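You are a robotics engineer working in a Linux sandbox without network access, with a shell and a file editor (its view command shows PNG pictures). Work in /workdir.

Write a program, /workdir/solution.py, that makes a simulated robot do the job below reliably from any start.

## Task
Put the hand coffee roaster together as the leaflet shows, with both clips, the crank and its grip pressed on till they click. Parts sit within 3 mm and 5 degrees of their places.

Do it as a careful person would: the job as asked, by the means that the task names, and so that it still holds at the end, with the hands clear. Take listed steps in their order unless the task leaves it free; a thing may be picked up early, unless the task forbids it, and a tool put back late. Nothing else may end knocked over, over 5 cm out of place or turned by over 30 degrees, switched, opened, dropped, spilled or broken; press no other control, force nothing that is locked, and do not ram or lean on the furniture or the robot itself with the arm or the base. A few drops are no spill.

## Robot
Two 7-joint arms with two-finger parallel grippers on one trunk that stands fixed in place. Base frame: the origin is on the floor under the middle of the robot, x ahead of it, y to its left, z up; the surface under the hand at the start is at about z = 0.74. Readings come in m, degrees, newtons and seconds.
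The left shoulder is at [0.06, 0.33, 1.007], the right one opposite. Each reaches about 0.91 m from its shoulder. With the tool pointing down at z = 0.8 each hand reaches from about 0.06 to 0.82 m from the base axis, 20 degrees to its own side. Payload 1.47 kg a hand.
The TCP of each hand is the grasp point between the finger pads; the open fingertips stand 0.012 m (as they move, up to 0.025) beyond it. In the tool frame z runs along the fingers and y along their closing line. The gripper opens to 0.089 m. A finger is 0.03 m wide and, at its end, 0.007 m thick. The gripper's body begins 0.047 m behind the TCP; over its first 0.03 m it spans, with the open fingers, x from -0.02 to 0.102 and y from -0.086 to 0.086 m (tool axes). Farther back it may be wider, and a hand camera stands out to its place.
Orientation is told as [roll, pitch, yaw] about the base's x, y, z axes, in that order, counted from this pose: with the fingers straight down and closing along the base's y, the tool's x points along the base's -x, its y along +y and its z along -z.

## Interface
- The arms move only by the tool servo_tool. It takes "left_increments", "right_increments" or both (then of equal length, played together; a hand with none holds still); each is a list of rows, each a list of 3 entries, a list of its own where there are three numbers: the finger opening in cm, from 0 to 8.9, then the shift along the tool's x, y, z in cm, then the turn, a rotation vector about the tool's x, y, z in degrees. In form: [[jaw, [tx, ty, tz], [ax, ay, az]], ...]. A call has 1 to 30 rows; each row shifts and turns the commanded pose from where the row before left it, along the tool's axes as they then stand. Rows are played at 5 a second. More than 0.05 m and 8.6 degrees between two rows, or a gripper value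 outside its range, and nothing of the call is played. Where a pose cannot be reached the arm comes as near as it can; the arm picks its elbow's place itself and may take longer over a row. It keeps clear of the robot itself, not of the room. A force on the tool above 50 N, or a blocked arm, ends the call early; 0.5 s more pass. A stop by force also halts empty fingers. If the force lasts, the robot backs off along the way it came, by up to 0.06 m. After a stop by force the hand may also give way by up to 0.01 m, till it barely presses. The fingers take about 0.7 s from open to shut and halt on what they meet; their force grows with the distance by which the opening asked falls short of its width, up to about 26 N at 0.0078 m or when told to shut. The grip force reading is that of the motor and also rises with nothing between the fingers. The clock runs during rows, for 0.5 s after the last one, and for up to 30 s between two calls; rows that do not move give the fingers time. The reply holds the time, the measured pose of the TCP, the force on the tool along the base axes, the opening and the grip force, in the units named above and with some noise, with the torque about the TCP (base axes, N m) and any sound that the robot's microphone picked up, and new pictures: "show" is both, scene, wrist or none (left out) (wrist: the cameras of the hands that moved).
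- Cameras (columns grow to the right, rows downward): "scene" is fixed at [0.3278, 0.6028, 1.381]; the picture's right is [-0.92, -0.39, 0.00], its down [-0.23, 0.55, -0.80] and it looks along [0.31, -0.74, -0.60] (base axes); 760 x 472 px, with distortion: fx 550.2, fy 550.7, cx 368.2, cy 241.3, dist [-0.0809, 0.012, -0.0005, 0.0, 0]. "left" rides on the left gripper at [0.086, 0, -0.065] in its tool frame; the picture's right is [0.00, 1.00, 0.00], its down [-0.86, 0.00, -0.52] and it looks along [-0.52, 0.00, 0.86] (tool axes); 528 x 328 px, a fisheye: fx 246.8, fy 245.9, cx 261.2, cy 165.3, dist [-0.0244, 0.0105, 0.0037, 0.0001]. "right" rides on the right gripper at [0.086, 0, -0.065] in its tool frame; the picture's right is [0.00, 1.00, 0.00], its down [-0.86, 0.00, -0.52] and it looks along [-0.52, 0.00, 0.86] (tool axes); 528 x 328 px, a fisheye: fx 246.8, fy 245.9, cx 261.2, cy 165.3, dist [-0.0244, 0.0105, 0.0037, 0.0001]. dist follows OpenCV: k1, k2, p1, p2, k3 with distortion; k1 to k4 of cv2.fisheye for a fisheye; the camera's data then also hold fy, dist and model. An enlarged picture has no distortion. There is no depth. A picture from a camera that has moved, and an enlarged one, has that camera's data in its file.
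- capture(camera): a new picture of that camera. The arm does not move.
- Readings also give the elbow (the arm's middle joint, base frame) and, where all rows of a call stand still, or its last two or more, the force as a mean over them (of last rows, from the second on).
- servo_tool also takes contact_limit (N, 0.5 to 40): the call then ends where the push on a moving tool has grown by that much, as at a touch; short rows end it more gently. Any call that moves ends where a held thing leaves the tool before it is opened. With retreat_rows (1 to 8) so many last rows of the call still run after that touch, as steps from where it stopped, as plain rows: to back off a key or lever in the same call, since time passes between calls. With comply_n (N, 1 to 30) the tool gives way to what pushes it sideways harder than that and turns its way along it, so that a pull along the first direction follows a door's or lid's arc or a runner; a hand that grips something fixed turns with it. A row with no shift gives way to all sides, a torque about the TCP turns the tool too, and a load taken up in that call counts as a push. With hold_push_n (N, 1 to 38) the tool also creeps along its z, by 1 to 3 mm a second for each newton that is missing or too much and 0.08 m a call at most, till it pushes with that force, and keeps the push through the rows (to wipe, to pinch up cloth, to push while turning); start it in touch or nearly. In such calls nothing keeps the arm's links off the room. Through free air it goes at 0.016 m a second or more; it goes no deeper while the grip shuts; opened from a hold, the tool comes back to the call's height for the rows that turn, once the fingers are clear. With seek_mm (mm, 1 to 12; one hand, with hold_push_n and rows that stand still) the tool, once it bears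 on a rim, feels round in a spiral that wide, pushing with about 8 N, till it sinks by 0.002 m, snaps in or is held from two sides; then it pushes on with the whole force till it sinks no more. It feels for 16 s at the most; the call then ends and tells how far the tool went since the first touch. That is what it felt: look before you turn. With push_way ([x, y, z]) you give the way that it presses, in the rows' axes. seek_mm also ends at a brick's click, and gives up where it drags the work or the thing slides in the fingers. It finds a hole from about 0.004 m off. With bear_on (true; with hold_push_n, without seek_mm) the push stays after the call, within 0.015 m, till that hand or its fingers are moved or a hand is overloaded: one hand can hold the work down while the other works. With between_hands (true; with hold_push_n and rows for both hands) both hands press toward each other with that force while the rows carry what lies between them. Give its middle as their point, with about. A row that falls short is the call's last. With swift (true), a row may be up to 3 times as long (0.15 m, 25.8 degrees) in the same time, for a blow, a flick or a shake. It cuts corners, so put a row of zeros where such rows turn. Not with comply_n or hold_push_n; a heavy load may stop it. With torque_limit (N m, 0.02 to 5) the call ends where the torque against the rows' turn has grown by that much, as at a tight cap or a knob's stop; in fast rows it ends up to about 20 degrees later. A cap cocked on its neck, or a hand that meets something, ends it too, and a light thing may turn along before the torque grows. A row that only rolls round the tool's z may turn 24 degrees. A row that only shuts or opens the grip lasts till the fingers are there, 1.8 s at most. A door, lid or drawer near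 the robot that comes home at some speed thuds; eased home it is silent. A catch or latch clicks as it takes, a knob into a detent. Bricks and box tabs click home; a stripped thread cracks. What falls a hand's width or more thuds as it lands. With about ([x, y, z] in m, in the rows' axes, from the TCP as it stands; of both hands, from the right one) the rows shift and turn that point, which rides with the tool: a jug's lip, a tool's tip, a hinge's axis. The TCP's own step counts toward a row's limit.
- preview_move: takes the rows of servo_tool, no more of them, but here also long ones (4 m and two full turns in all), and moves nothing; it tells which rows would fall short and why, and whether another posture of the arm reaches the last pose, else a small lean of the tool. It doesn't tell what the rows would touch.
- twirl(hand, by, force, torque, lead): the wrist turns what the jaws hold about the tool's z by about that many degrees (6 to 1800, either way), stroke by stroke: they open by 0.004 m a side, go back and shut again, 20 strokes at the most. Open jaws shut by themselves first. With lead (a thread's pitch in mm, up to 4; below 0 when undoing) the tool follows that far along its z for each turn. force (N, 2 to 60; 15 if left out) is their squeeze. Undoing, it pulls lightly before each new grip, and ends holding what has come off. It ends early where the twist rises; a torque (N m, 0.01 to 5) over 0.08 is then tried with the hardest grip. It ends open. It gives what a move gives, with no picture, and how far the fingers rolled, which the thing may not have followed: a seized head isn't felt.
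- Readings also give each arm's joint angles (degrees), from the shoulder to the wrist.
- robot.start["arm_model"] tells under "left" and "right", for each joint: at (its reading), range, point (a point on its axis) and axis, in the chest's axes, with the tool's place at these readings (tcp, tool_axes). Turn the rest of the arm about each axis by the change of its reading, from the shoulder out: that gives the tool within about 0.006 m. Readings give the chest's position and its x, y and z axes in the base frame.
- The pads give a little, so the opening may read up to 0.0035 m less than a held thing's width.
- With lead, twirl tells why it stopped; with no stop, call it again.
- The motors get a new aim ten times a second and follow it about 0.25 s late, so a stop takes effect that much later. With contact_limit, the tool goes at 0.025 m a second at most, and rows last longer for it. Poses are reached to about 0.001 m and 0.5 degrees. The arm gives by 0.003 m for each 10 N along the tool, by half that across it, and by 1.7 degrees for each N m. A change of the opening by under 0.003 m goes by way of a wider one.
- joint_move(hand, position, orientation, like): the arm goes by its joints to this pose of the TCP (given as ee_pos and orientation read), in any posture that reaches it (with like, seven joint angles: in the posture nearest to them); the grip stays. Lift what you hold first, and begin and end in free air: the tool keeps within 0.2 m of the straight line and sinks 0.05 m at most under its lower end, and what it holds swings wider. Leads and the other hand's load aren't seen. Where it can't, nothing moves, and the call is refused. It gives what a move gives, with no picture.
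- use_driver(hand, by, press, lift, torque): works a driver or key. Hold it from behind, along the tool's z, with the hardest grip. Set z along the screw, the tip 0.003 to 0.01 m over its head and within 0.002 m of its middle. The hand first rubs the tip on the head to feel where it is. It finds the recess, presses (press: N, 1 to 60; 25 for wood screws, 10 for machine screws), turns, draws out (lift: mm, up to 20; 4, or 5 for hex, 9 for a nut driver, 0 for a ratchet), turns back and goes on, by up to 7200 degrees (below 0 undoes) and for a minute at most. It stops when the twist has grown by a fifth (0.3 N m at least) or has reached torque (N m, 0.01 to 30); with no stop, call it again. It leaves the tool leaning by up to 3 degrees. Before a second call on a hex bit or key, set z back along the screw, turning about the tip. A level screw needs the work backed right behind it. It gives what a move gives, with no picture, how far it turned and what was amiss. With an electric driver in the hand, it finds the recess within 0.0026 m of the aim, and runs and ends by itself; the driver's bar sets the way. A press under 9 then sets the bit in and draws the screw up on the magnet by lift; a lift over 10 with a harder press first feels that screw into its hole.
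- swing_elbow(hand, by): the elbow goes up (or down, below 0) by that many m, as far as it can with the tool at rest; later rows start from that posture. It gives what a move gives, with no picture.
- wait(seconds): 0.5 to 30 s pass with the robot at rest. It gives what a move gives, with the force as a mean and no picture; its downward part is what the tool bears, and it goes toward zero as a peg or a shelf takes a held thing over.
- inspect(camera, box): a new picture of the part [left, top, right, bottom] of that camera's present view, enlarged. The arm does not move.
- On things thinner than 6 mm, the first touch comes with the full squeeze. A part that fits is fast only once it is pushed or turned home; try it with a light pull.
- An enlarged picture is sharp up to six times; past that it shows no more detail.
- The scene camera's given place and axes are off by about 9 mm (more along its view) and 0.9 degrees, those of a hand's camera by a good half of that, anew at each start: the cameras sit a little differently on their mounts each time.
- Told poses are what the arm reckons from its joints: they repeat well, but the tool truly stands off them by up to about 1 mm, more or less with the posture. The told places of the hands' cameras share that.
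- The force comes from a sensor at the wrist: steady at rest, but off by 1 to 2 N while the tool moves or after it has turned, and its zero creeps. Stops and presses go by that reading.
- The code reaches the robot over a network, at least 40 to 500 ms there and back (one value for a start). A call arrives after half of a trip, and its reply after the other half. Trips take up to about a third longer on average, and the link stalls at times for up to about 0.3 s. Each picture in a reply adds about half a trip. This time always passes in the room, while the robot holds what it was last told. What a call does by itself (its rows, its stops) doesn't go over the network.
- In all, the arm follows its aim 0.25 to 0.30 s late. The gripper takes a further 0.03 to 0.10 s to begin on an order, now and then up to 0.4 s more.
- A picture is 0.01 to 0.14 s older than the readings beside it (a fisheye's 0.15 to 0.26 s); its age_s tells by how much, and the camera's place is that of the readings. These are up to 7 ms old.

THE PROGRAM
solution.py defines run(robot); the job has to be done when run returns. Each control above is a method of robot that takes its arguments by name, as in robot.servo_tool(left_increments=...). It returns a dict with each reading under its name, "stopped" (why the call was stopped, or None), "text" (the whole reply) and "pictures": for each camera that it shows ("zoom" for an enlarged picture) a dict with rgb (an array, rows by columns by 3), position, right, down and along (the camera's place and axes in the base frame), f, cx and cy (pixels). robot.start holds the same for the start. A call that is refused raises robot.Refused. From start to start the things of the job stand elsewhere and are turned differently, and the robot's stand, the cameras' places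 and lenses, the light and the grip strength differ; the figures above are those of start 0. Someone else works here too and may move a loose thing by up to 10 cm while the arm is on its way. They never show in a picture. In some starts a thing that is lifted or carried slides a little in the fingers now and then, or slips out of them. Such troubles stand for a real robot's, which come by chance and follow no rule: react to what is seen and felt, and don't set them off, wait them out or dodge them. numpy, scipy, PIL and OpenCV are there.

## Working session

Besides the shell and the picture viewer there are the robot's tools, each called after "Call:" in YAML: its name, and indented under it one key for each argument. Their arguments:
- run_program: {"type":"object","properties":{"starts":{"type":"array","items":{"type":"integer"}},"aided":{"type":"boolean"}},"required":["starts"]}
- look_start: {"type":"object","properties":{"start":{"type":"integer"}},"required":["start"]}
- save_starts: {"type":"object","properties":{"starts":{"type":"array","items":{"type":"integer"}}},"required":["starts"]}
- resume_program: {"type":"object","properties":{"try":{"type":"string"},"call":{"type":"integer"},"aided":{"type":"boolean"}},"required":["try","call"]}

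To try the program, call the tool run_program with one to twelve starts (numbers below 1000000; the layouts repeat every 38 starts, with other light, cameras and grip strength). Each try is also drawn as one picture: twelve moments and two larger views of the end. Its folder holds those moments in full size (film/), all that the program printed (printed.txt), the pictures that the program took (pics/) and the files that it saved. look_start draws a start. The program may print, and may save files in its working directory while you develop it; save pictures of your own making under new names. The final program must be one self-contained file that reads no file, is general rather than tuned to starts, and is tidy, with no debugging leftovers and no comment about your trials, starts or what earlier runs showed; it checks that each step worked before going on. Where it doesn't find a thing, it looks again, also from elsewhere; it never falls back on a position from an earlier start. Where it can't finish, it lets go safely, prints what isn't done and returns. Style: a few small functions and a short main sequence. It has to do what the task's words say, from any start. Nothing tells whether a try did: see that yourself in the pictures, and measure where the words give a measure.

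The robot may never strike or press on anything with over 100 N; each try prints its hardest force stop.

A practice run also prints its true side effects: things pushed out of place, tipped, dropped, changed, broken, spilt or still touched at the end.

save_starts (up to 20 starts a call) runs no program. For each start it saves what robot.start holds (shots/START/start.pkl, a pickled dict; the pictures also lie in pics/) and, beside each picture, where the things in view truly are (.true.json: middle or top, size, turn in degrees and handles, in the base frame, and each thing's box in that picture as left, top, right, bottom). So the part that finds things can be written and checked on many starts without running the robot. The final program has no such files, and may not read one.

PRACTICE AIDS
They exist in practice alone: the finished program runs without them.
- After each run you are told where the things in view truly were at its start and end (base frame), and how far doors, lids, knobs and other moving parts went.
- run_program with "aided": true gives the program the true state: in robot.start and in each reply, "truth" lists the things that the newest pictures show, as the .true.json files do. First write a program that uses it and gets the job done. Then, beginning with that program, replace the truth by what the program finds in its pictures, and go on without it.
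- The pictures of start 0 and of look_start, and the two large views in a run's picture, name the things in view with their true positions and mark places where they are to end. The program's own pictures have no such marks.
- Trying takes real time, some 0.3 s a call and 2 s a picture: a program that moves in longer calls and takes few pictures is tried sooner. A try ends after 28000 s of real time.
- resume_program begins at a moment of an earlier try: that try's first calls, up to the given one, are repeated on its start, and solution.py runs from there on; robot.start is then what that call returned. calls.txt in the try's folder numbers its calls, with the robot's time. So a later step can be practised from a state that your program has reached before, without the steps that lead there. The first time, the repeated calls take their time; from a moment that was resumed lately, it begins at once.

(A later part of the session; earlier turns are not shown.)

```bash
cd /workdir && cat src/g_steps.py old/h_main_011.py
```

```text
# ---------------------------------------------------------------- getting to know the table

def calibrate_on_fingers(hand):
    """Finds how the camera sits on its mount from the look of the fingers; gives what was matched."""
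    views = []
    for opening, radius in ((40, 30), (WIDE, 56)):
        hand.set_opening(opening)
        views.append(hand.look(apply(hand.pose, (0, 0, fingertip(opening) - 14)), radius))
    camera, shots = views[0].camera, [(view, *view.edges(view.fingers)) for view in views]
    rough = best_trial(shots, camera, (12, 12, 9, 0, 0, 0), (1.2, 1.2, 3))
    x, _ = fit_edges(shots, lambda x, _: rough @ camera @ nudge(x) @ inv(camera), (3, 3, 3, 0.4, 0.4, 0.4),
                     (8, 6, 4, 3, 2, 1.5, 1.5))
    motion = rough @ camera @ nudge(x) @ inv(camera)
    hand.correction = inv(camera) @ inv(motion) @ camera @ hand.correction
    hand.matches = [(view, points[::4], view.pixels(apply(motion, points[::4]))) for view, points, _ in shots]


def calibrate_on_base(bench, hand):
    """Refines the camera's mount, and the base's pose, from views of the base's four sides."""
    base, matches = bench.base, []
    eyes = apply(base.pose, [(0, -135, 225), (110, 0, 225), (0, 135, 225), (-110, 0, 225)])
    for view in (views := tour(bench, hand, eyes, base.middle, 105)):
        motion, support = register([view], [base], bench.things, (7, 7, 0, 0, 0, 2), (3, 3, 3, 0.5, 0.5, 1))
        points = view.edges([base], bench.things)[0][::8]
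        if support > 0.35:
            matches.append((view, points, view.pixels(apply(motion, points))))
    if len(matches) < 3:
        raise Trouble('the base is not where it was')

    def misses(x):
        errors = [x / (5, 5, 5, 0.6, 0.6, 0.6, 5, 5, 0.5, 3)]
        for seen, pose in ((hand.matches, np.eye(4)), (matches, base.pose @ shift(*x[6:9]) @ turn(z=x[9]) @ inv(base.pose))):
            for view, points, pixels in seen:
                view.correct(hand.correction @ nudge(x[:6]))
                errors.append((view.pixels(apply(pose, points)) - pixels).ravel() * 2 / np.sqrt(len(points)))
        return np.concatenate(errors)

    x = least_squares(misses, np.zeros(10), loss='soft_l1', f_scale=0.3).x
    hand.correction, base.pose = hand.correction @ nudge(x[:6]), level(base.pose @ shift(*x[6:9]) @ turn(z=x[9]))
    return views


def overlook(bench, hand, x, y, spin):
    """A wide view of the table about this point."""
    pose = hand.spun(shift(x, y, 1050) @ DOWN, spin)
    for _ in range(2):
        pose = hand.spun(shift(*(x, y) + 70 * pose[:2, 0], 1050) @ DOWN, spin)
    while np.isinf(hand.strain(pose)):
        pose = hand.spun(shift(*pose[:2, 3] + 20 * unit((400, 200 * hand.sign) - pose[:2, 3]), 1050) @ DOWN, spin)
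    travel(bench, hand, pose)
    return hand.look(apply(pose, (-70, 0, 310)), 185)


def survey(bench, spin=160):
    views = []
    for hand in bench.hands:
        park(bench, bench.other(hand))
        views += [overlook(bench, hand, x, y * hand.sign, -spin * hand.sign)
                  for x, y in ((430, 280), (660, 280), (660, 80), (430, 80))]
    return views


def take_stock(bench):
    """Finds all parts of the kit, looking again from other sides while one is missing."""
    views, missing = [], list(KIT)
    for spin in (160, 90, -90):
        views += survey(bench, spin)
        for part in list(missing):
            holder = Thing(part, np.eye(4))
            things = [holder, *[Thing(held, pose, holder) for held, pose in part.load]]
            motion = find(views, things, bench.things)
            if motion is not None:
                bench.things += things
                bench.carry(holder, motion)
                missing.remove(part)
        if not missing:
            bench.base, bench.ground = bench.things[0], surroundings(views, bench.things)
            return
    raise Trouble('not found: ' + ', '.join(part.name for part in missing))


def confirm(bench, view, thing):
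    """Corrects the pose of a thing on the table from a close view."""
    twist = 0 if thing.shape.round else 170 / thing.shape.radius
    motion, support = register([view], [thing], bench.things, (8, 8, 0, 0, 0, twist), (2, 2, 0.3, 0, 0, twist / 2))
    if support < 0.24:
        raise Trouble(f'the {thing.shape.name} is not where it was')
    bench.carry(thing, motion)


# ---------------------------------------------------------------- handling

def close_on(hand, pose, width):
    """Comes down to the pose and shuts the fingers on what is this wide."""
    hand.move(shift(z=22) @ pose, pace=25, rests=0)
    if not hand.move(pose, pace=5, contact_limit=5):
        raise Trouble('the fingers met something on the way down')
    hand.move(pose)
    hand.set_opening(0)
    if not width - 4 < hand.gap < width + 2.5 or hand.gap < 1:
        raise Trouble(f'the fingers hold {hand.gap:.0f} mm instead of {width:.0f} mm')


def let_go(hand, width, back):
    hand.held = None
    hand.set_opening(width + EASE)
    hand.move(back @ hand.pose, pace=20, rests=2)


def pick_up(bench, thing, chosen):
    hand, grasp = chosen.hand, inv(chosen.pick) @ thing.pose
    park(bench, bench.other(hand))
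    hand.opening = min(chosen.width + SLACK, WIDE)
    travel(bench, hand, shift(z=HOVER) @ chosen.pick)
    confirm(bench, hand.look(thing.middle, thing.shape.radius + 15), thing)
    close_on(hand, thing.pose @ inv(grasp), chosen.width)
    hand.origin, thing.was = hand.pose, thing.pose
    missed = offset(inv(hand.pose) @ thing.pose @ inv(grasp))
    hand.held, hand.grasp, thing.holder = thing, shift(missed[0], 0, missed[2]) @ grasp, None
    hand.move(shift(z=HOVER) @ hand.pose, pace=14, rests=0)
    check_hold(hand)


def put_down(bench, thing, spot):
    """Moves the thing to this pose on the table; tells whether there was a way to."""
    chosen = plan(bench, bench.hands, thing, spot)
    if chosen is None:
        return False
    hand = chosen.hand
    pick_up(bench, thing, chosen)
    travel(bench, hand, shift(z=HOVER) @ chosen.place)
    hand.move(shift(z=10) @ chosen.place, pace=15, rests=0)
    hand.move(shift(z=-2) @ chosen.place, pace=2, contact_limit=4)
    thing.pose = level(hand.pose @ hand.grasp)
    let_go(hand, chosen.width, shift(z=HOVER))
    return True


def set_up_base(bench):
    """Calibrates both cameras, and sets the base down with its crank end towards the right hand."""
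    base = bench.base
    near, far = sorted(bench.hands, key=lambda hand: -hand.sign * base.middle[1])
    park(bench, far)
    views = calibrate_on_base(bench, near)
    base.pose = max((base.pose, base.pose @ turn(z=180)), key=lambda pose: has_label(views, pose))
    spots = np.array([base.pose, *[shift(x, y, TABLE) @ turn(z=yaw) for x, y, yaw in
                                   product(range(420, 561, 10), range(-100, 101, 10), (-90, -100, -110))]])
    astray = norm((spots[:, :2, 3] - (470, 0)) / 90, axis=1) + angle(spots[:, :3, 0], np.array([-0.17, -0.98, 0])) / 25
    costs = astray ** 2 + 100 / (open_spots(bench, base, spots) + 1)
    if costs[0] > costs.min() + 3 and not put_down(bench, base, spots[costs.argmin()]):
        raise Trouble('no way to turn the base')
    park(bench, near)
    calibrate_on_base(bench, far)


# ---------------------------------------------------------------- the leaflet's steps

@dataclass
class Step:
    """A part, its seat on the base, the kind of part that takes it, and how deep it goes in along its own z.

    A part with a drop is let go that far above its seat; one with a press is pushed home with that force.
    """
    part: Part
    seat: np.ndarray
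    taker: Part
    entry: float
    drop: float = 0.0
    press: float = 0.0


LEAFLET = [Step(PAN, shift(z=10), BASE, 18),
           Step(CUP, shift(z=14), PAN, 6),
           Step(WICK, shift(z=17), CUP, 8, drop=17),
           Step(RING, shift(z=36), CUP, 6),
           Step(LID, shift(z=44), RING, 6),
           *[Step(STAND, shift(x, 0, 10) @ ACROSS, BASE, 18) for x in (-62, 62)],
           *[Step(SHIELD, shift(0, y, 10), BASE, 18) for y in (35.4, -35.4)],
           *[Step(BEARING, shift(x, 0, 98) @ ACROSS, STAND, 24) for x in (-62, 62)],
           Step(DRUM, shift(z=106.6), BEARING, 19),
           *[Step(CLIP, shift(x, 0, 113.1) @ ACROSS, STAND, 8.5, press=30) for x in (-62, 62)],
           Step(CRANK, shift(78.7, 0, 106.6) @ OUTWARD, DRUM, 13.3, press=30),
           Step(GRIP, shift(85, 0, 68.6) @ OUTWARD, CRANK, 20, press=30)]


def takers(bench, step):
    """The parts of the roaster that take this step's part."""
    seat = (bench.base.pose @ step.seat)[None, :3, 3]
    return [t for t in bench.family(bench.base)
            if t.shape is step.taker and t.shape.distance(apply(inv(t.pose), seat)) < 60]


def seat_of(bench, step):
    """The seat's pose, given where the parts that take this one have come to stand."""
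    return shift(*np.mean([bench.base.pose[:3, :3] @ thing.astray for thing in takers(bench, step)], axis=0)) @ bench.base.pose @ step.seat


def looseness(things, point, eyes, others):
    """How loosely views from these eyes would fix where this point of the things is."""
    rows = []
    for eye in eyes:
        points, tangents = outlines(things, eye, others)
        normals = unit(np.cross(tangents, points - eye))
        rows += list(np.c_[normals, np.cross(points - point, normals) / 60])
    rows = np.reshape(rows, (-1, 6))
    return np.sqrt(np.trace(inv(rows.T @ rows * things[0].shape.spacing + np.eye(6))[:3, :3]))


def watch(bench, hand, step):
    """Sends the idle hand to where its camera adds most to that of the busy one."""
    idle, point, own = bench.other(hand), hand.held.middle, (hand.pose @ MOUNT)[:3, 3]
    others = [*bench.things, *limbs(hand.pose, hand.gap)]
    ends = ([hand.held], hand.held.pose[:3, 3]), (takers(bench, step), seat_of(bench, step)[:3, 3])

    def cost(post):
        eye = (post[0] @ MOUNT)[:3, 3]
        doubt = sum(looseness(things, tip, (own, eye), others) for things, tip in ends)
        return doubt + 0.2 / norm(np.cross(unit(eye - point), unit(own - point))) + post[1] / 100 + norm(eye - point) / 1500

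    eyes = [point + apply(turn(z=yaw * idle.sign) @ turn(y=-pitch), (distance, 0, 0))
            for yaw, pitch, distance in product(range(30, 151, 15), (24, 38, 55), (330, 420))]
    posts = vantages(bench, idle, eyes, point)
    if not posts:
        raise Trouble('the other hand finds no place to watch from')
    idle.opening = WIDE
    travel(bench, idle, min(posts, key=cost)[0])


def look_at_roaster(bench, hand, step, point):
    """Views of the point by both hands, tied to the parts that take this step's part; corrects the roaster's pose."""
    views = [hand.look(point, 85), bench.other(hand).look(point, 105)]
    roaster, others = bench.family(bench.base), [*bench.things, *views[0].limbs]
    motion, support = register(views, roaster, others, (4, 4, 0, 0, 0, 1.5), (1, 1, 0, 0, 0, 0.3))
    if support < 0.3:
        raise Trouble('the roaster is not where it was')
    bench.carry(bench.base, motion)
    for view, things in product(views, (roaster, takers(bench, step))):
        view.anchor(register([view], things, others, (1.5, 1.5, 0, 0, 0, 0), (0.7, 0.7, 0.3, 0, 0, 0))[0])
    return views, others


def align(bench, hand, step, taken):
    """The pose of the hand at which the held part would be in its seat, as both cameras see the two."""
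    hand.grasp, thing = taken, hand.held
    check_hold(hand)
    views, others = look_at_roaster(bench, hand, step, (thing.middle + (bench.base.pose @ step.seat)[:3, 3]) / 2)
    motion, support = register(views, [thing.moved(views[0].drift)], others, (7, 0, 7, 0, 10, 0),
                               (1, 1, 1, 0.4, 1, 0.4), pivot=hand.pose @ shift(z=fingertip(hand.gap) - 6))
    if support < 0.3:
        raise Trouble(f'the {step.part.name} is not in the fingers as it was')
    hand.grasp = inv(views[0].drift @ hand.pose) @ motion @ views[0].drift @ thing.pose
    goals = inv(views[0].drift) @ seat_of(bench, step) @ shift(z=step.drop) @ step.part.symmetries @ inv(hand.grasp)
    return max(goals, key=lambda goal: np.trace(goal[:3, :3].T @ hand.pose[:3, :3]))


def insert(bench, hand, step, way):
    """Brings the held part into its seat, backing out and looking again where it catches."""
    taken = hand.grasp
    goal = align(bench, hand, step, taken)
    for attempt in range(5):
        mouth = shift(*-way * (step.entry + 4))
        hand.move(mouth @ goal, pace=5, rests=2, contact_limit=6)
        goal = align(bench, hand, step, taken)
        goal = goal @ shift(*np.random.normal(0, 0.15 * attempt, 3))
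        hand.move(mouth @ goal, rests=1)
        hand.move(mouth @ goal, shift(*way * (0 if step.drop else 2.5)) @ goal, pace=2.5, contact_limit=3.5)
        check_hold(hand)
        short = (goal - hand.pose)[:3, 3] @ way
        if short < (step.entry - 3 if step.press else 2):
            return goal
    raise Trouble(f'the {step.part.name} stops {short:.0f} mm short of its seat')


def press_home(bench, hand, step, goal, way):
    """Pushes the part on till it clicks; the other hand holds the drum against a push from the side."""
    sideways = abs(way[2]) < 0.5
    for force in (6, step.press):
        if not hand.clicked:
            if sideways and force > 6:
                park(bench, bench.other(hand))
                steady_drum(bench, bench.other(hand))
            hand.move(shift(*way * ((goal - hand.pose)[:3, 3] @ way + force / 2)) @ hand.pose, pace=1.5, contact_limit=force)


def steady_drum(bench, hand):
    """Takes hold of the drum from above, with the camera away from the crank."""
    drum = next(thing for thing in bench.things if thing.shape is DRUM)
    pose = drum.pose @ shift(-20, 0, fingertip(56) - 12) @ DOWN
    hand.opening = 56 + SLACK
    travel(bench, hand, shift(z=HOVER) @ pose)
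    close_on(hand, pose, 56)


def look_around(bench, point, radius, hands):
    """Views of the point from three sides, by the nearer hand."""
    middle = np.array([min(point[0], 680), point[1], point[2]])
    return tour(bench, hands[0], [middle + apply(turn(z=yaw), (110, 0, 260)) for yaw in (60, 180, 300)], point, radius)


def search(bench, thing):
    """Finds a thing again that is not where it was thought to be."""
    root = thing.holder if thing.holder not in (None, bench.base) else thing
    family, near = bench.family(root), np.r_[root.middle[:2], TABLE]
    views = look_around(bench, near, 140, sorted(bench.hands, key=lambda hand: -hand.sign * near[1]))
    local = [t.moved(inv(root.pose)) for t in family]
    pose = find(views, local, bench.rest(family), near) if root.shape not in (STAND, SHIELD, DRUM) else None
    if pose is None:
        raise Trouble(f'the {thing.shape.name} is lost')
    bench.carry(root, pose @ inv(root.pose))


def free_hands(bench):
    for hand in sorted(bench.hands, key=lambda hand: hand.held is not None):
        if hand.held and hand.gap > 1:
            park(bench, bench.other(hand))
            hand.move(shift(z=HOVER) @ hand.pose, pace=10)
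            check_hold(hand)
            travel(bench, hand, shift(z=HOVER) @ hand.origin)
            hand.move(shift(z=8) @ hand.origin, pace=15, rests=2)
            hand.move(shift(z=-2) @ hand.origin, pace=2, contact_limit=4)
            hand.held.pose = hand.pose @ hand.grasp
        if hand.opening == 0:
            let_go(hand, hand.gap + 4, shift(z=HOVER))


def do_step(bench, step):
    thing = min((t for t in bench.things if t.shape is step.part and t.holder is not bench.base), key=lambda t: t.middle[0])
    for attempt in range(3):
        try:
            return fit_part(bench, step, thing, attempt)
        except Trouble as trouble:
            print(trouble)
            free_hands(bench)
            search(bench, thing)
    raise Trouble(f'the {step.part.name} is not in its place')


def fit_part(bench, step, thing, attempt):
    lift = shift(z=step.drop)
    target = bench.base.pose @ step.seat @ lift
    way = -target[:3, 2]
    sideways, back = abs(way[2]) < 0.5, shift(*-way * (step.entry + 25))
    hands = bench.hands[1:] if sideways else bench.hands
    chosen = plan(bench, hands, thing, target, attempt, hover=back)
    if chosen is None:
        for yaw in range(0, 360, 45):
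            spots = np.array([shift(x, y, TABLE) @ turn(z=yaw) for x in range(340, 621, 20) for y in range(-260, 1, 20)])
            spot = spots[open_spots(bench, thing, spots).argmax()]
            was, thing.pose = thing.pose, spot
            onward, thing.pose = plan(bench, hands, thing, target, hover=back), was
            if onward and put_down(bench, thing, spot):
                break
        chosen = plan(bench, hands, thing, target, hover=back)
    if chosen is None:
        raise Trouble(f'no way to take the {step.part.name} to its seat')
    hand, idle = chosen.hand, bench.other(chosen.hand)
    pick_up(bench, thing, chosen)
    if sideways:
        travel(bench, hand, shift(*-way * 30) @ back @ chosen.place)
        hand.move(back @ chosen.place, rests=2)
    else:
        travel(bench, hand, back @ chosen.place)
    check_hold(hand)
    watch(bench, hand, step)
    hand.clicked = False
    goal = insert(bench, hand, step, way)
    if step.press:
        press_home(bench, hand, step, goal, way)
    thing.pose = seat_of(bench, step)
    let_go(hand, chosen.width, shift(*-way * HOVER))
    if idle.opening == 0:
        let_go(idle, 56, shift(z=HOVER))
    if step.part is CLIP and not hand.clicked:
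        tap(bench, hand, thing, step)
    check_seated(bench, hand, step, thing)


def tap(bench, hand, thing, step):
    """Presses on the part's top with the shut fingers."""
    top = apply(thing.pose, (0, 0, thing.shape.high[2] + fingertip(0)))
    poses = [shift(*top) @ turn(z=heading(thing.pose) + yaw) @ DOWN for yaw in (0, 180)]
    pose = min(poses, key=hand.strain)
    hand.opening = 0
    travel(bench, hand, shift(z=30) @ pose)
    hand.move(shift(z=12) @ pose, rests=1)
    for force in (15, 25, 38):
        if not hand.clicked:
            hand.move(shift(z=-15) @ pose, pace=1.5, contact_limit=force)
    hand.move(shift(z=HOVER) @ pose, pace=20, rests=2)
    hand.set_opening(40)


def check_seated(bench, hand, step, thing):
    views, others = look_at_roaster(bench, hand, step, thing.middle)
    thing.pose = seat_of(bench, step)
    motion, support = register(views, [thing], others, (2, 2, 3, 0, 0, 0), (1, 1, 1, 0.5, 0.5, 0.5))
    thing.pose = shift(*(apply(motion, thing.middle) - thing.middle) * (1, 1, 0)) @ thing.pose
    thing.holder, thing.astray = bench.base, (inv(bench.base.pose) @ thing.pose - step.seat)[:3, 3]


def run(robot):
    bench = Bench(robot)
    try:
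        for hand in bench.hands:
            hand.unfold(hand.spun(shift(310, 420 * hand.sign, 1000) @ DOWN, -120 * hand.sign))
            calibrate_on_fingers(hand)
        take_stock(bench)
        set_up_base(bench)
        for step in LEAFLET:
            do_step(bench, step)
    except Trouble as trouble:
        print('Not done:', trouble)
```

```bash
cd /workdir && cat src/z_dev.py build.sh
```

```text
# ================================================================ DEV ONLY
import pickle, time, sys, os, traceback, io
np.set_printoptions(precision=1, suppress=True, linewidth=200)
_CHEAT = True
_LOG = open('log.txt', 'w')
_S = {'n': 0, 'v': 0, 't': 0.0, 'truth': {}, 'bench': None}


def _log(*a):
    print(f"[{_S['n']} t={_S['t']:.0f} cpu={time.process_time():.0f}]", *a, file=_LOG, flush=True)


class _Proxy:
    def __init__(self, robot):
        self._r, self.start, self.Refused = robot, robot.start, robot.Refused
        self._truth(robot.start)

    def _truth(self, reply):
        _S['now'] = reply.get('truth') or _S.get('now')
        for t in reply.get('truth') or []:
            _S['truth'].setdefault(t['name'], []).append((_S['n'], t['centre'], t.get('yaw'), t.get('tilt')))

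    def __getattr__(self, name):
        def call(**kw):
            try:
                reply = getattr(self._r, name)(**kw)
            except Exception as e:
                _S['n'] += 1
                _log(name, 'EXC', repr(e))
                raise
            _S['n'] += 1
            _S['t'] = reply.get('time_s', _S['t'])
            self._truth(reply)
            side = 'left' if 'left_increments' in kw or kw.get('hand') == 'left' or kw.get('camera') == 'left' else 'right'
            opts = {k: v for k, v in kw.items() if 'increments' not in k and k not in ('like', 'position', 'orientation')}
            if name != 'inspect':
                rows = kw.get(f'{side}_increments') or []
                g = lambda k: np.array(reply.get(f'{side}_{k}'))
                extra = [l for l in reply['text'].split('\n') if l and not l.startswith(('left_', 'right_', 'time_s', 'chest', 'truth'))]
                extra = [l.replace('the commanded pose', '#').split('#')[0] for l in extra if 'joints allow' not in l]
                _S.setdefault('calls', []).append((_S['n'], name, side, rows, opts, reply['stopped'], g('ee_pos'), g('orientation')))
                _log(name[:5], side[0], len(rows), opts or '', 'p', 1000 * g('ee_pos'), g('orientation'), 'F', g('ft_force'),
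                     'gap %.1f' % (1000 * g('finger_gap')), g('finger_force'), 'q', g('joint angles').round(), 'STOP' if reply['stopped'] else '', ' | '.join(extra)[:400])
            return reply
        return call


def _overlay(view, things, others, motion):
    im = (255 * (view.picture['rgb'][..., ::-1] / 255.) ** 0.7).astype(np.uint8).copy()
    for ts, colour in ((things, (255, 120, 0)), ([t.moved(motion) for t in things], (0, 0, 255))):
        p, _ = view.edges(ts, [o for o in others if o not in things])
        for u in view.pixels(p)[::2]:
            cv2.circle(im, tuple(int(round(a * 16)) for a in u), 9, colour, -1, cv2.LINE_AA, 4)
    return im


_register = register


def register(views, things, others, spread, freedom, pivot=None):
    motion, support = _register(views, things, others, spread, freedom, pivot)
    who = sys._getframe(1).f_code.co_name
    if who not in ('find', '<genexpr>', '<listcomp>'):
        _S['v'] += 1
        piv = shift(*things[0].middle)
        if who != 'look_at_roaster' or len(views) > 1:
            _log('  REG', _S['v'], who, things[0].shape.name, len(things), 'moved', offset(inv(piv) @ motion @ piv), 'at', apply(motion, things[0].middle), 'sup %.2f' % support)
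            cv2.imwrite(f"reg{_S['v']:03d}.jpg", np.hstack([cv2.resize(_overlay(v, things, others, motion), (528, 528)) for v in views[:2]]))
    return motion, support


_look = Hand.look
_VIEWS = open('views.pkl', 'wb')


def _look2(self, point, radius):
    view = _look(self, point, radius)
    pic = dict(view.picture)
    pic['rgb'] = cv2.imencode('.png', pic['rgb'])[1]
    b = _S['bench']
    pickle.dump(dict(n=_S['n'], who=sys._getframe(1).f_code.co_name, side=self.side, pic=pic, gap=self.gap, correction=self.correction, grasp=self.grasp,
                     held=b.things.index(self.held) if self.held in b.things else None,
                     things=[(t.shape.name, t.pose.copy(), b.things.index(t.holder) if t.holder else None) for t in b.things]), _VIEWS)
    _VIEWS.flush()
    return view


Hand.look = _look2
_bench_init = Bench.__init__


def _bench_init2(self, robot):
    _bench_init(self, robot)
    _S['bench'] = self


Bench.__init__ = _bench_init2
_PARTS = {p.name: p for p in (*KIT, STAND, SHIELD, DRUM)}


def _snapshot(tag):
    b = _S['bench']
    state = dict(things=[(t.shape.name, t.pose, b.things.index(t.holder) if t.holder else None) for t in b.things], astray=[t.astray for t in b.things], ground=b.ground.astype(np.float16),
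                 corr=[h.correction for h in b.hands], opening=[h.opening for h in b.hands], n=_S['n'], tag=tag)
    pickle.dump(state, open(f"state{_S['n']:04d}.pkl", 'wb'))
    _log('=====', tag)


def _restore(robot, path):
    state, b = pickle.load(open(path, 'rb')), Bench(robot)
    b.things = [Thing(_PARTS[n], p) for n, p, _ in state['things']]
    for t, (_, _, h) in zip(b.things, state['things']):
        t.holder = None if h is None else b.things[h]
    for t, a in zip(b.things, state['astray']):
        t.astray = a
    b.base, b.ground = b.things[0], state['ground'].astype(np.float32)
    for h, c, o in zip(b.hands, state['corr'], state['opening']):
        h.correction, h.opening = c, o
    _S['n'] = state['n']
    return b, state['tag']


def _traced(f, before=None, after=None):
    def g(*a, **k):
        if before:
            before(*a, **k)
        try:
            out = f(*a, **k)
        except Trouble as e:
            _log('  TROUBLE in', f.__name__, e)
            raise
        if after:
            after(out, *a, **k)
        return out
    return g


_NAMES = {'base': BASE, 'pan': PAN, 'cup': CUP, 'wick': WICK, 'flame': RING, 'lid': LID, 'stand': STAND, 'shield': SHIELD, 'bearing': BEARING,
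          'steel drum': DRUM, 'crank grip': GRIP, 'keeper clip': CLIP, 'roaster crank': CRANK}


def _true(part):
    out = []
    for t in _S['now'] or []:
        if 'mill' not in t['name'] and any(k in t['name'] and p is part for k, p in _NAMES.items()):
            c = 1000 * np.array(t['centre'])
            thing = Thing(part, shift(*c) @ turn(z=t['yaw'] + 90 * (part is DRUM)) @ shift(*-part.middle))
            thing.tilt = abs(t['tilt'] - 90 * (part is DRUM))
            out.append(thing)
    return out


def _tell_truth(bench, thing):
    c = _true(thing.shape)
    if c:
        t = min(c, key=lambda t: norm(t.middle - thing.middle))
        _log('  TRUE', thing.shape.name, 'minus believed', t.middle - thing.middle, 'tilt', t.tilt, 'yaw', round(heading(t.pose)), round(heading(thing.pose)))


if _CHEAT:
    def take_stock(bench):
        views = survey(bench, 160)
        for part in KIT[:3] + KIT[3:8] + (CRANK, BEARING, CLIP, GRIP):
            if _true(part):
                for t in _true(part):
                    t.pose[2, 3] = TABLE
                    bench.things.append(t)
                continue
            holder = Thing(part, np.eye(4))
            things = [holder, *[Thing(held, pose, holder) for held, pose in part.load]]
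            motion = find(views, things, bench.things + [Thing(Shape(box(900, (385, 600), 50)), shift(600, 0, TABLE))] * (part is GRIP))
            if motion is not None:
                bench.things += things
                bench.carry(holder, motion)
        bench.base, bench.ground = bench.things[0], surroundings(views, bench.things)

    def search(bench, thing):
        root = thing.holder if thing.holder not in (None, bench.base) else thing
        cands = _true(thing.shape)
        for mate in [t for t in bench.things if t.shape is thing.shape and t is not thing]:
            cands = sorted(cands, key=lambda c: norm(c.middle - mate.middle))[1:]
        near = np.r_[(cands[0] if cands else thing).middle[:2], TABLE]
        _log('  SEARCH', thing.shape.name, 'believed', thing.middle, 'true', [(c.middle, c.tilt) for c in cands])
        views = look_around(bench, near, 140, sorted(bench.hands, key=lambda hand: -hand.sign * near[1]))
        if thing.shape is GRIP and not cands:
            pose = find(views, [Thing(GRIP, np.eye(4))], bench.rest([thing]), near)
            if pose is None:
                raise Trouble('grip lost')
            thing.pose = pose
            return
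        if not cands or cands[0].tilt > 4 or cands[0].pose[2, 3] > TABLE + (35 if thing.shape is DRUM else 8):
            raise Trouble('lies askew')
        if root is not thing:
            bench.carry(root, cands[0].pose @ inv(thing.pose) if norm(cands[0].middle - thing.middle) > 10 and angle(cands[0].pose[:3, 0], thing.pose[:3, 0]) < 90 else np.eye(4))
        else:
            thing.pose = cands[0].pose

    _set_up = set_up_base

    def set_up_base(bench):
        try:
            _set_up(bench)
        except Trouble as t:
            _log('  TROUBLE base', t)
            free_hands(bench)
            search(bench, bench.base)
            _set_up(bench)

fit_part = _traced(fit_part, None, lambda o, b, s, t, a: _tell_truth(b, t))
check_seated = _traced(check_seated, None, lambda o, b, h, s, t: _log('  astray', t.astray))
insert = _traced(insert, None, lambda o, b, h, s, w: _log('  inserted; hand minus goal', offset(inv(o) @ h.pose), 'clicked', h.clicked))
align = _traced(align, None, lambda o, b, h, s, w: _log('  GOAL', o[:3, 3], offset(o @ DOWN)[3:]))
_do_step = _traced(do_step, lambda b, s, *a: _snapshot(([i for i, x in enumerate(LEAFLET) if x is s][0], s.part.name)))


def do_step(bench, step):
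    if not any(t.shape is step.part for t in bench.things):
        return
    try:
        _do_step(bench, step)
    except Trouble as t:
        print('SKIP', step.part.name, t)
        if step.part in (STAND, BEARING, DRUM, CRANK):
            raise
        free_hands(bench)
        thing = min((t for t in bench.things if t.shape is step.part and t.holder is not bench.base), key=lambda t: t.middle[0])
        thing.holder, thing.pose = bench.base, bench.base.pose @ step.seat


take_stock = _traced(take_stock, None, lambda o, b: [_log('  stock', t.shape.name, t.middle, round(heading(t.pose))) for t in b.things])
set_up_base = _traced(set_up_base, None, lambda o, b: _log('  corr', [offset(h.correction).round(2).tolist() for h in b.hands], 'base', b.base.pose[:3, 3], heading(b.base.pose)))
pick_up = _traced(pick_up, lambda b, t, c, *a: _log('  plan', t.shape.name, c.hand.side, 'w', c.width, 'grasp', offset(inv(t.pose) @ c.pick @ DOWN), 'posture', np.array(c.hand.posture(c.pick)), np.array(c.hand.posture(c.place))))
_run = run


def run(robot):
    robot = _Proxy(robot)
    try:
        if _RESUME:
            bench, (k, _) = _restore(robot, _RESUME)
            for step in LEAFLET[k:_UNTIL]:
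                do_step(bench, step)
        else:
            _run(robot)
    except Exception:
        print(traceback.format_exc()[-900:])
    finally:
        pickle.dump(_S['truth'], open('truth.pkl', 'wb'))
        pickle.dump(_S.get('calls'), open('calls.pkl', 'wb'))
        _log('END')
#!/bin/bash
# build.sh [final | state.pkl [until]]
cd /workdir
if [ "$1" = final ]; then cat src/[a-h]_*.py > solution.py; else
cat src/[a-h]_*.py src/z_dev.py > solution.py
echo "_RESUME, _UNTIL = '$1', ${2:-None}" >> solution.py; fi
python3 -m py_compile solution.py && python3 -m pyflakes solution.py 2>/dev/null | head
```

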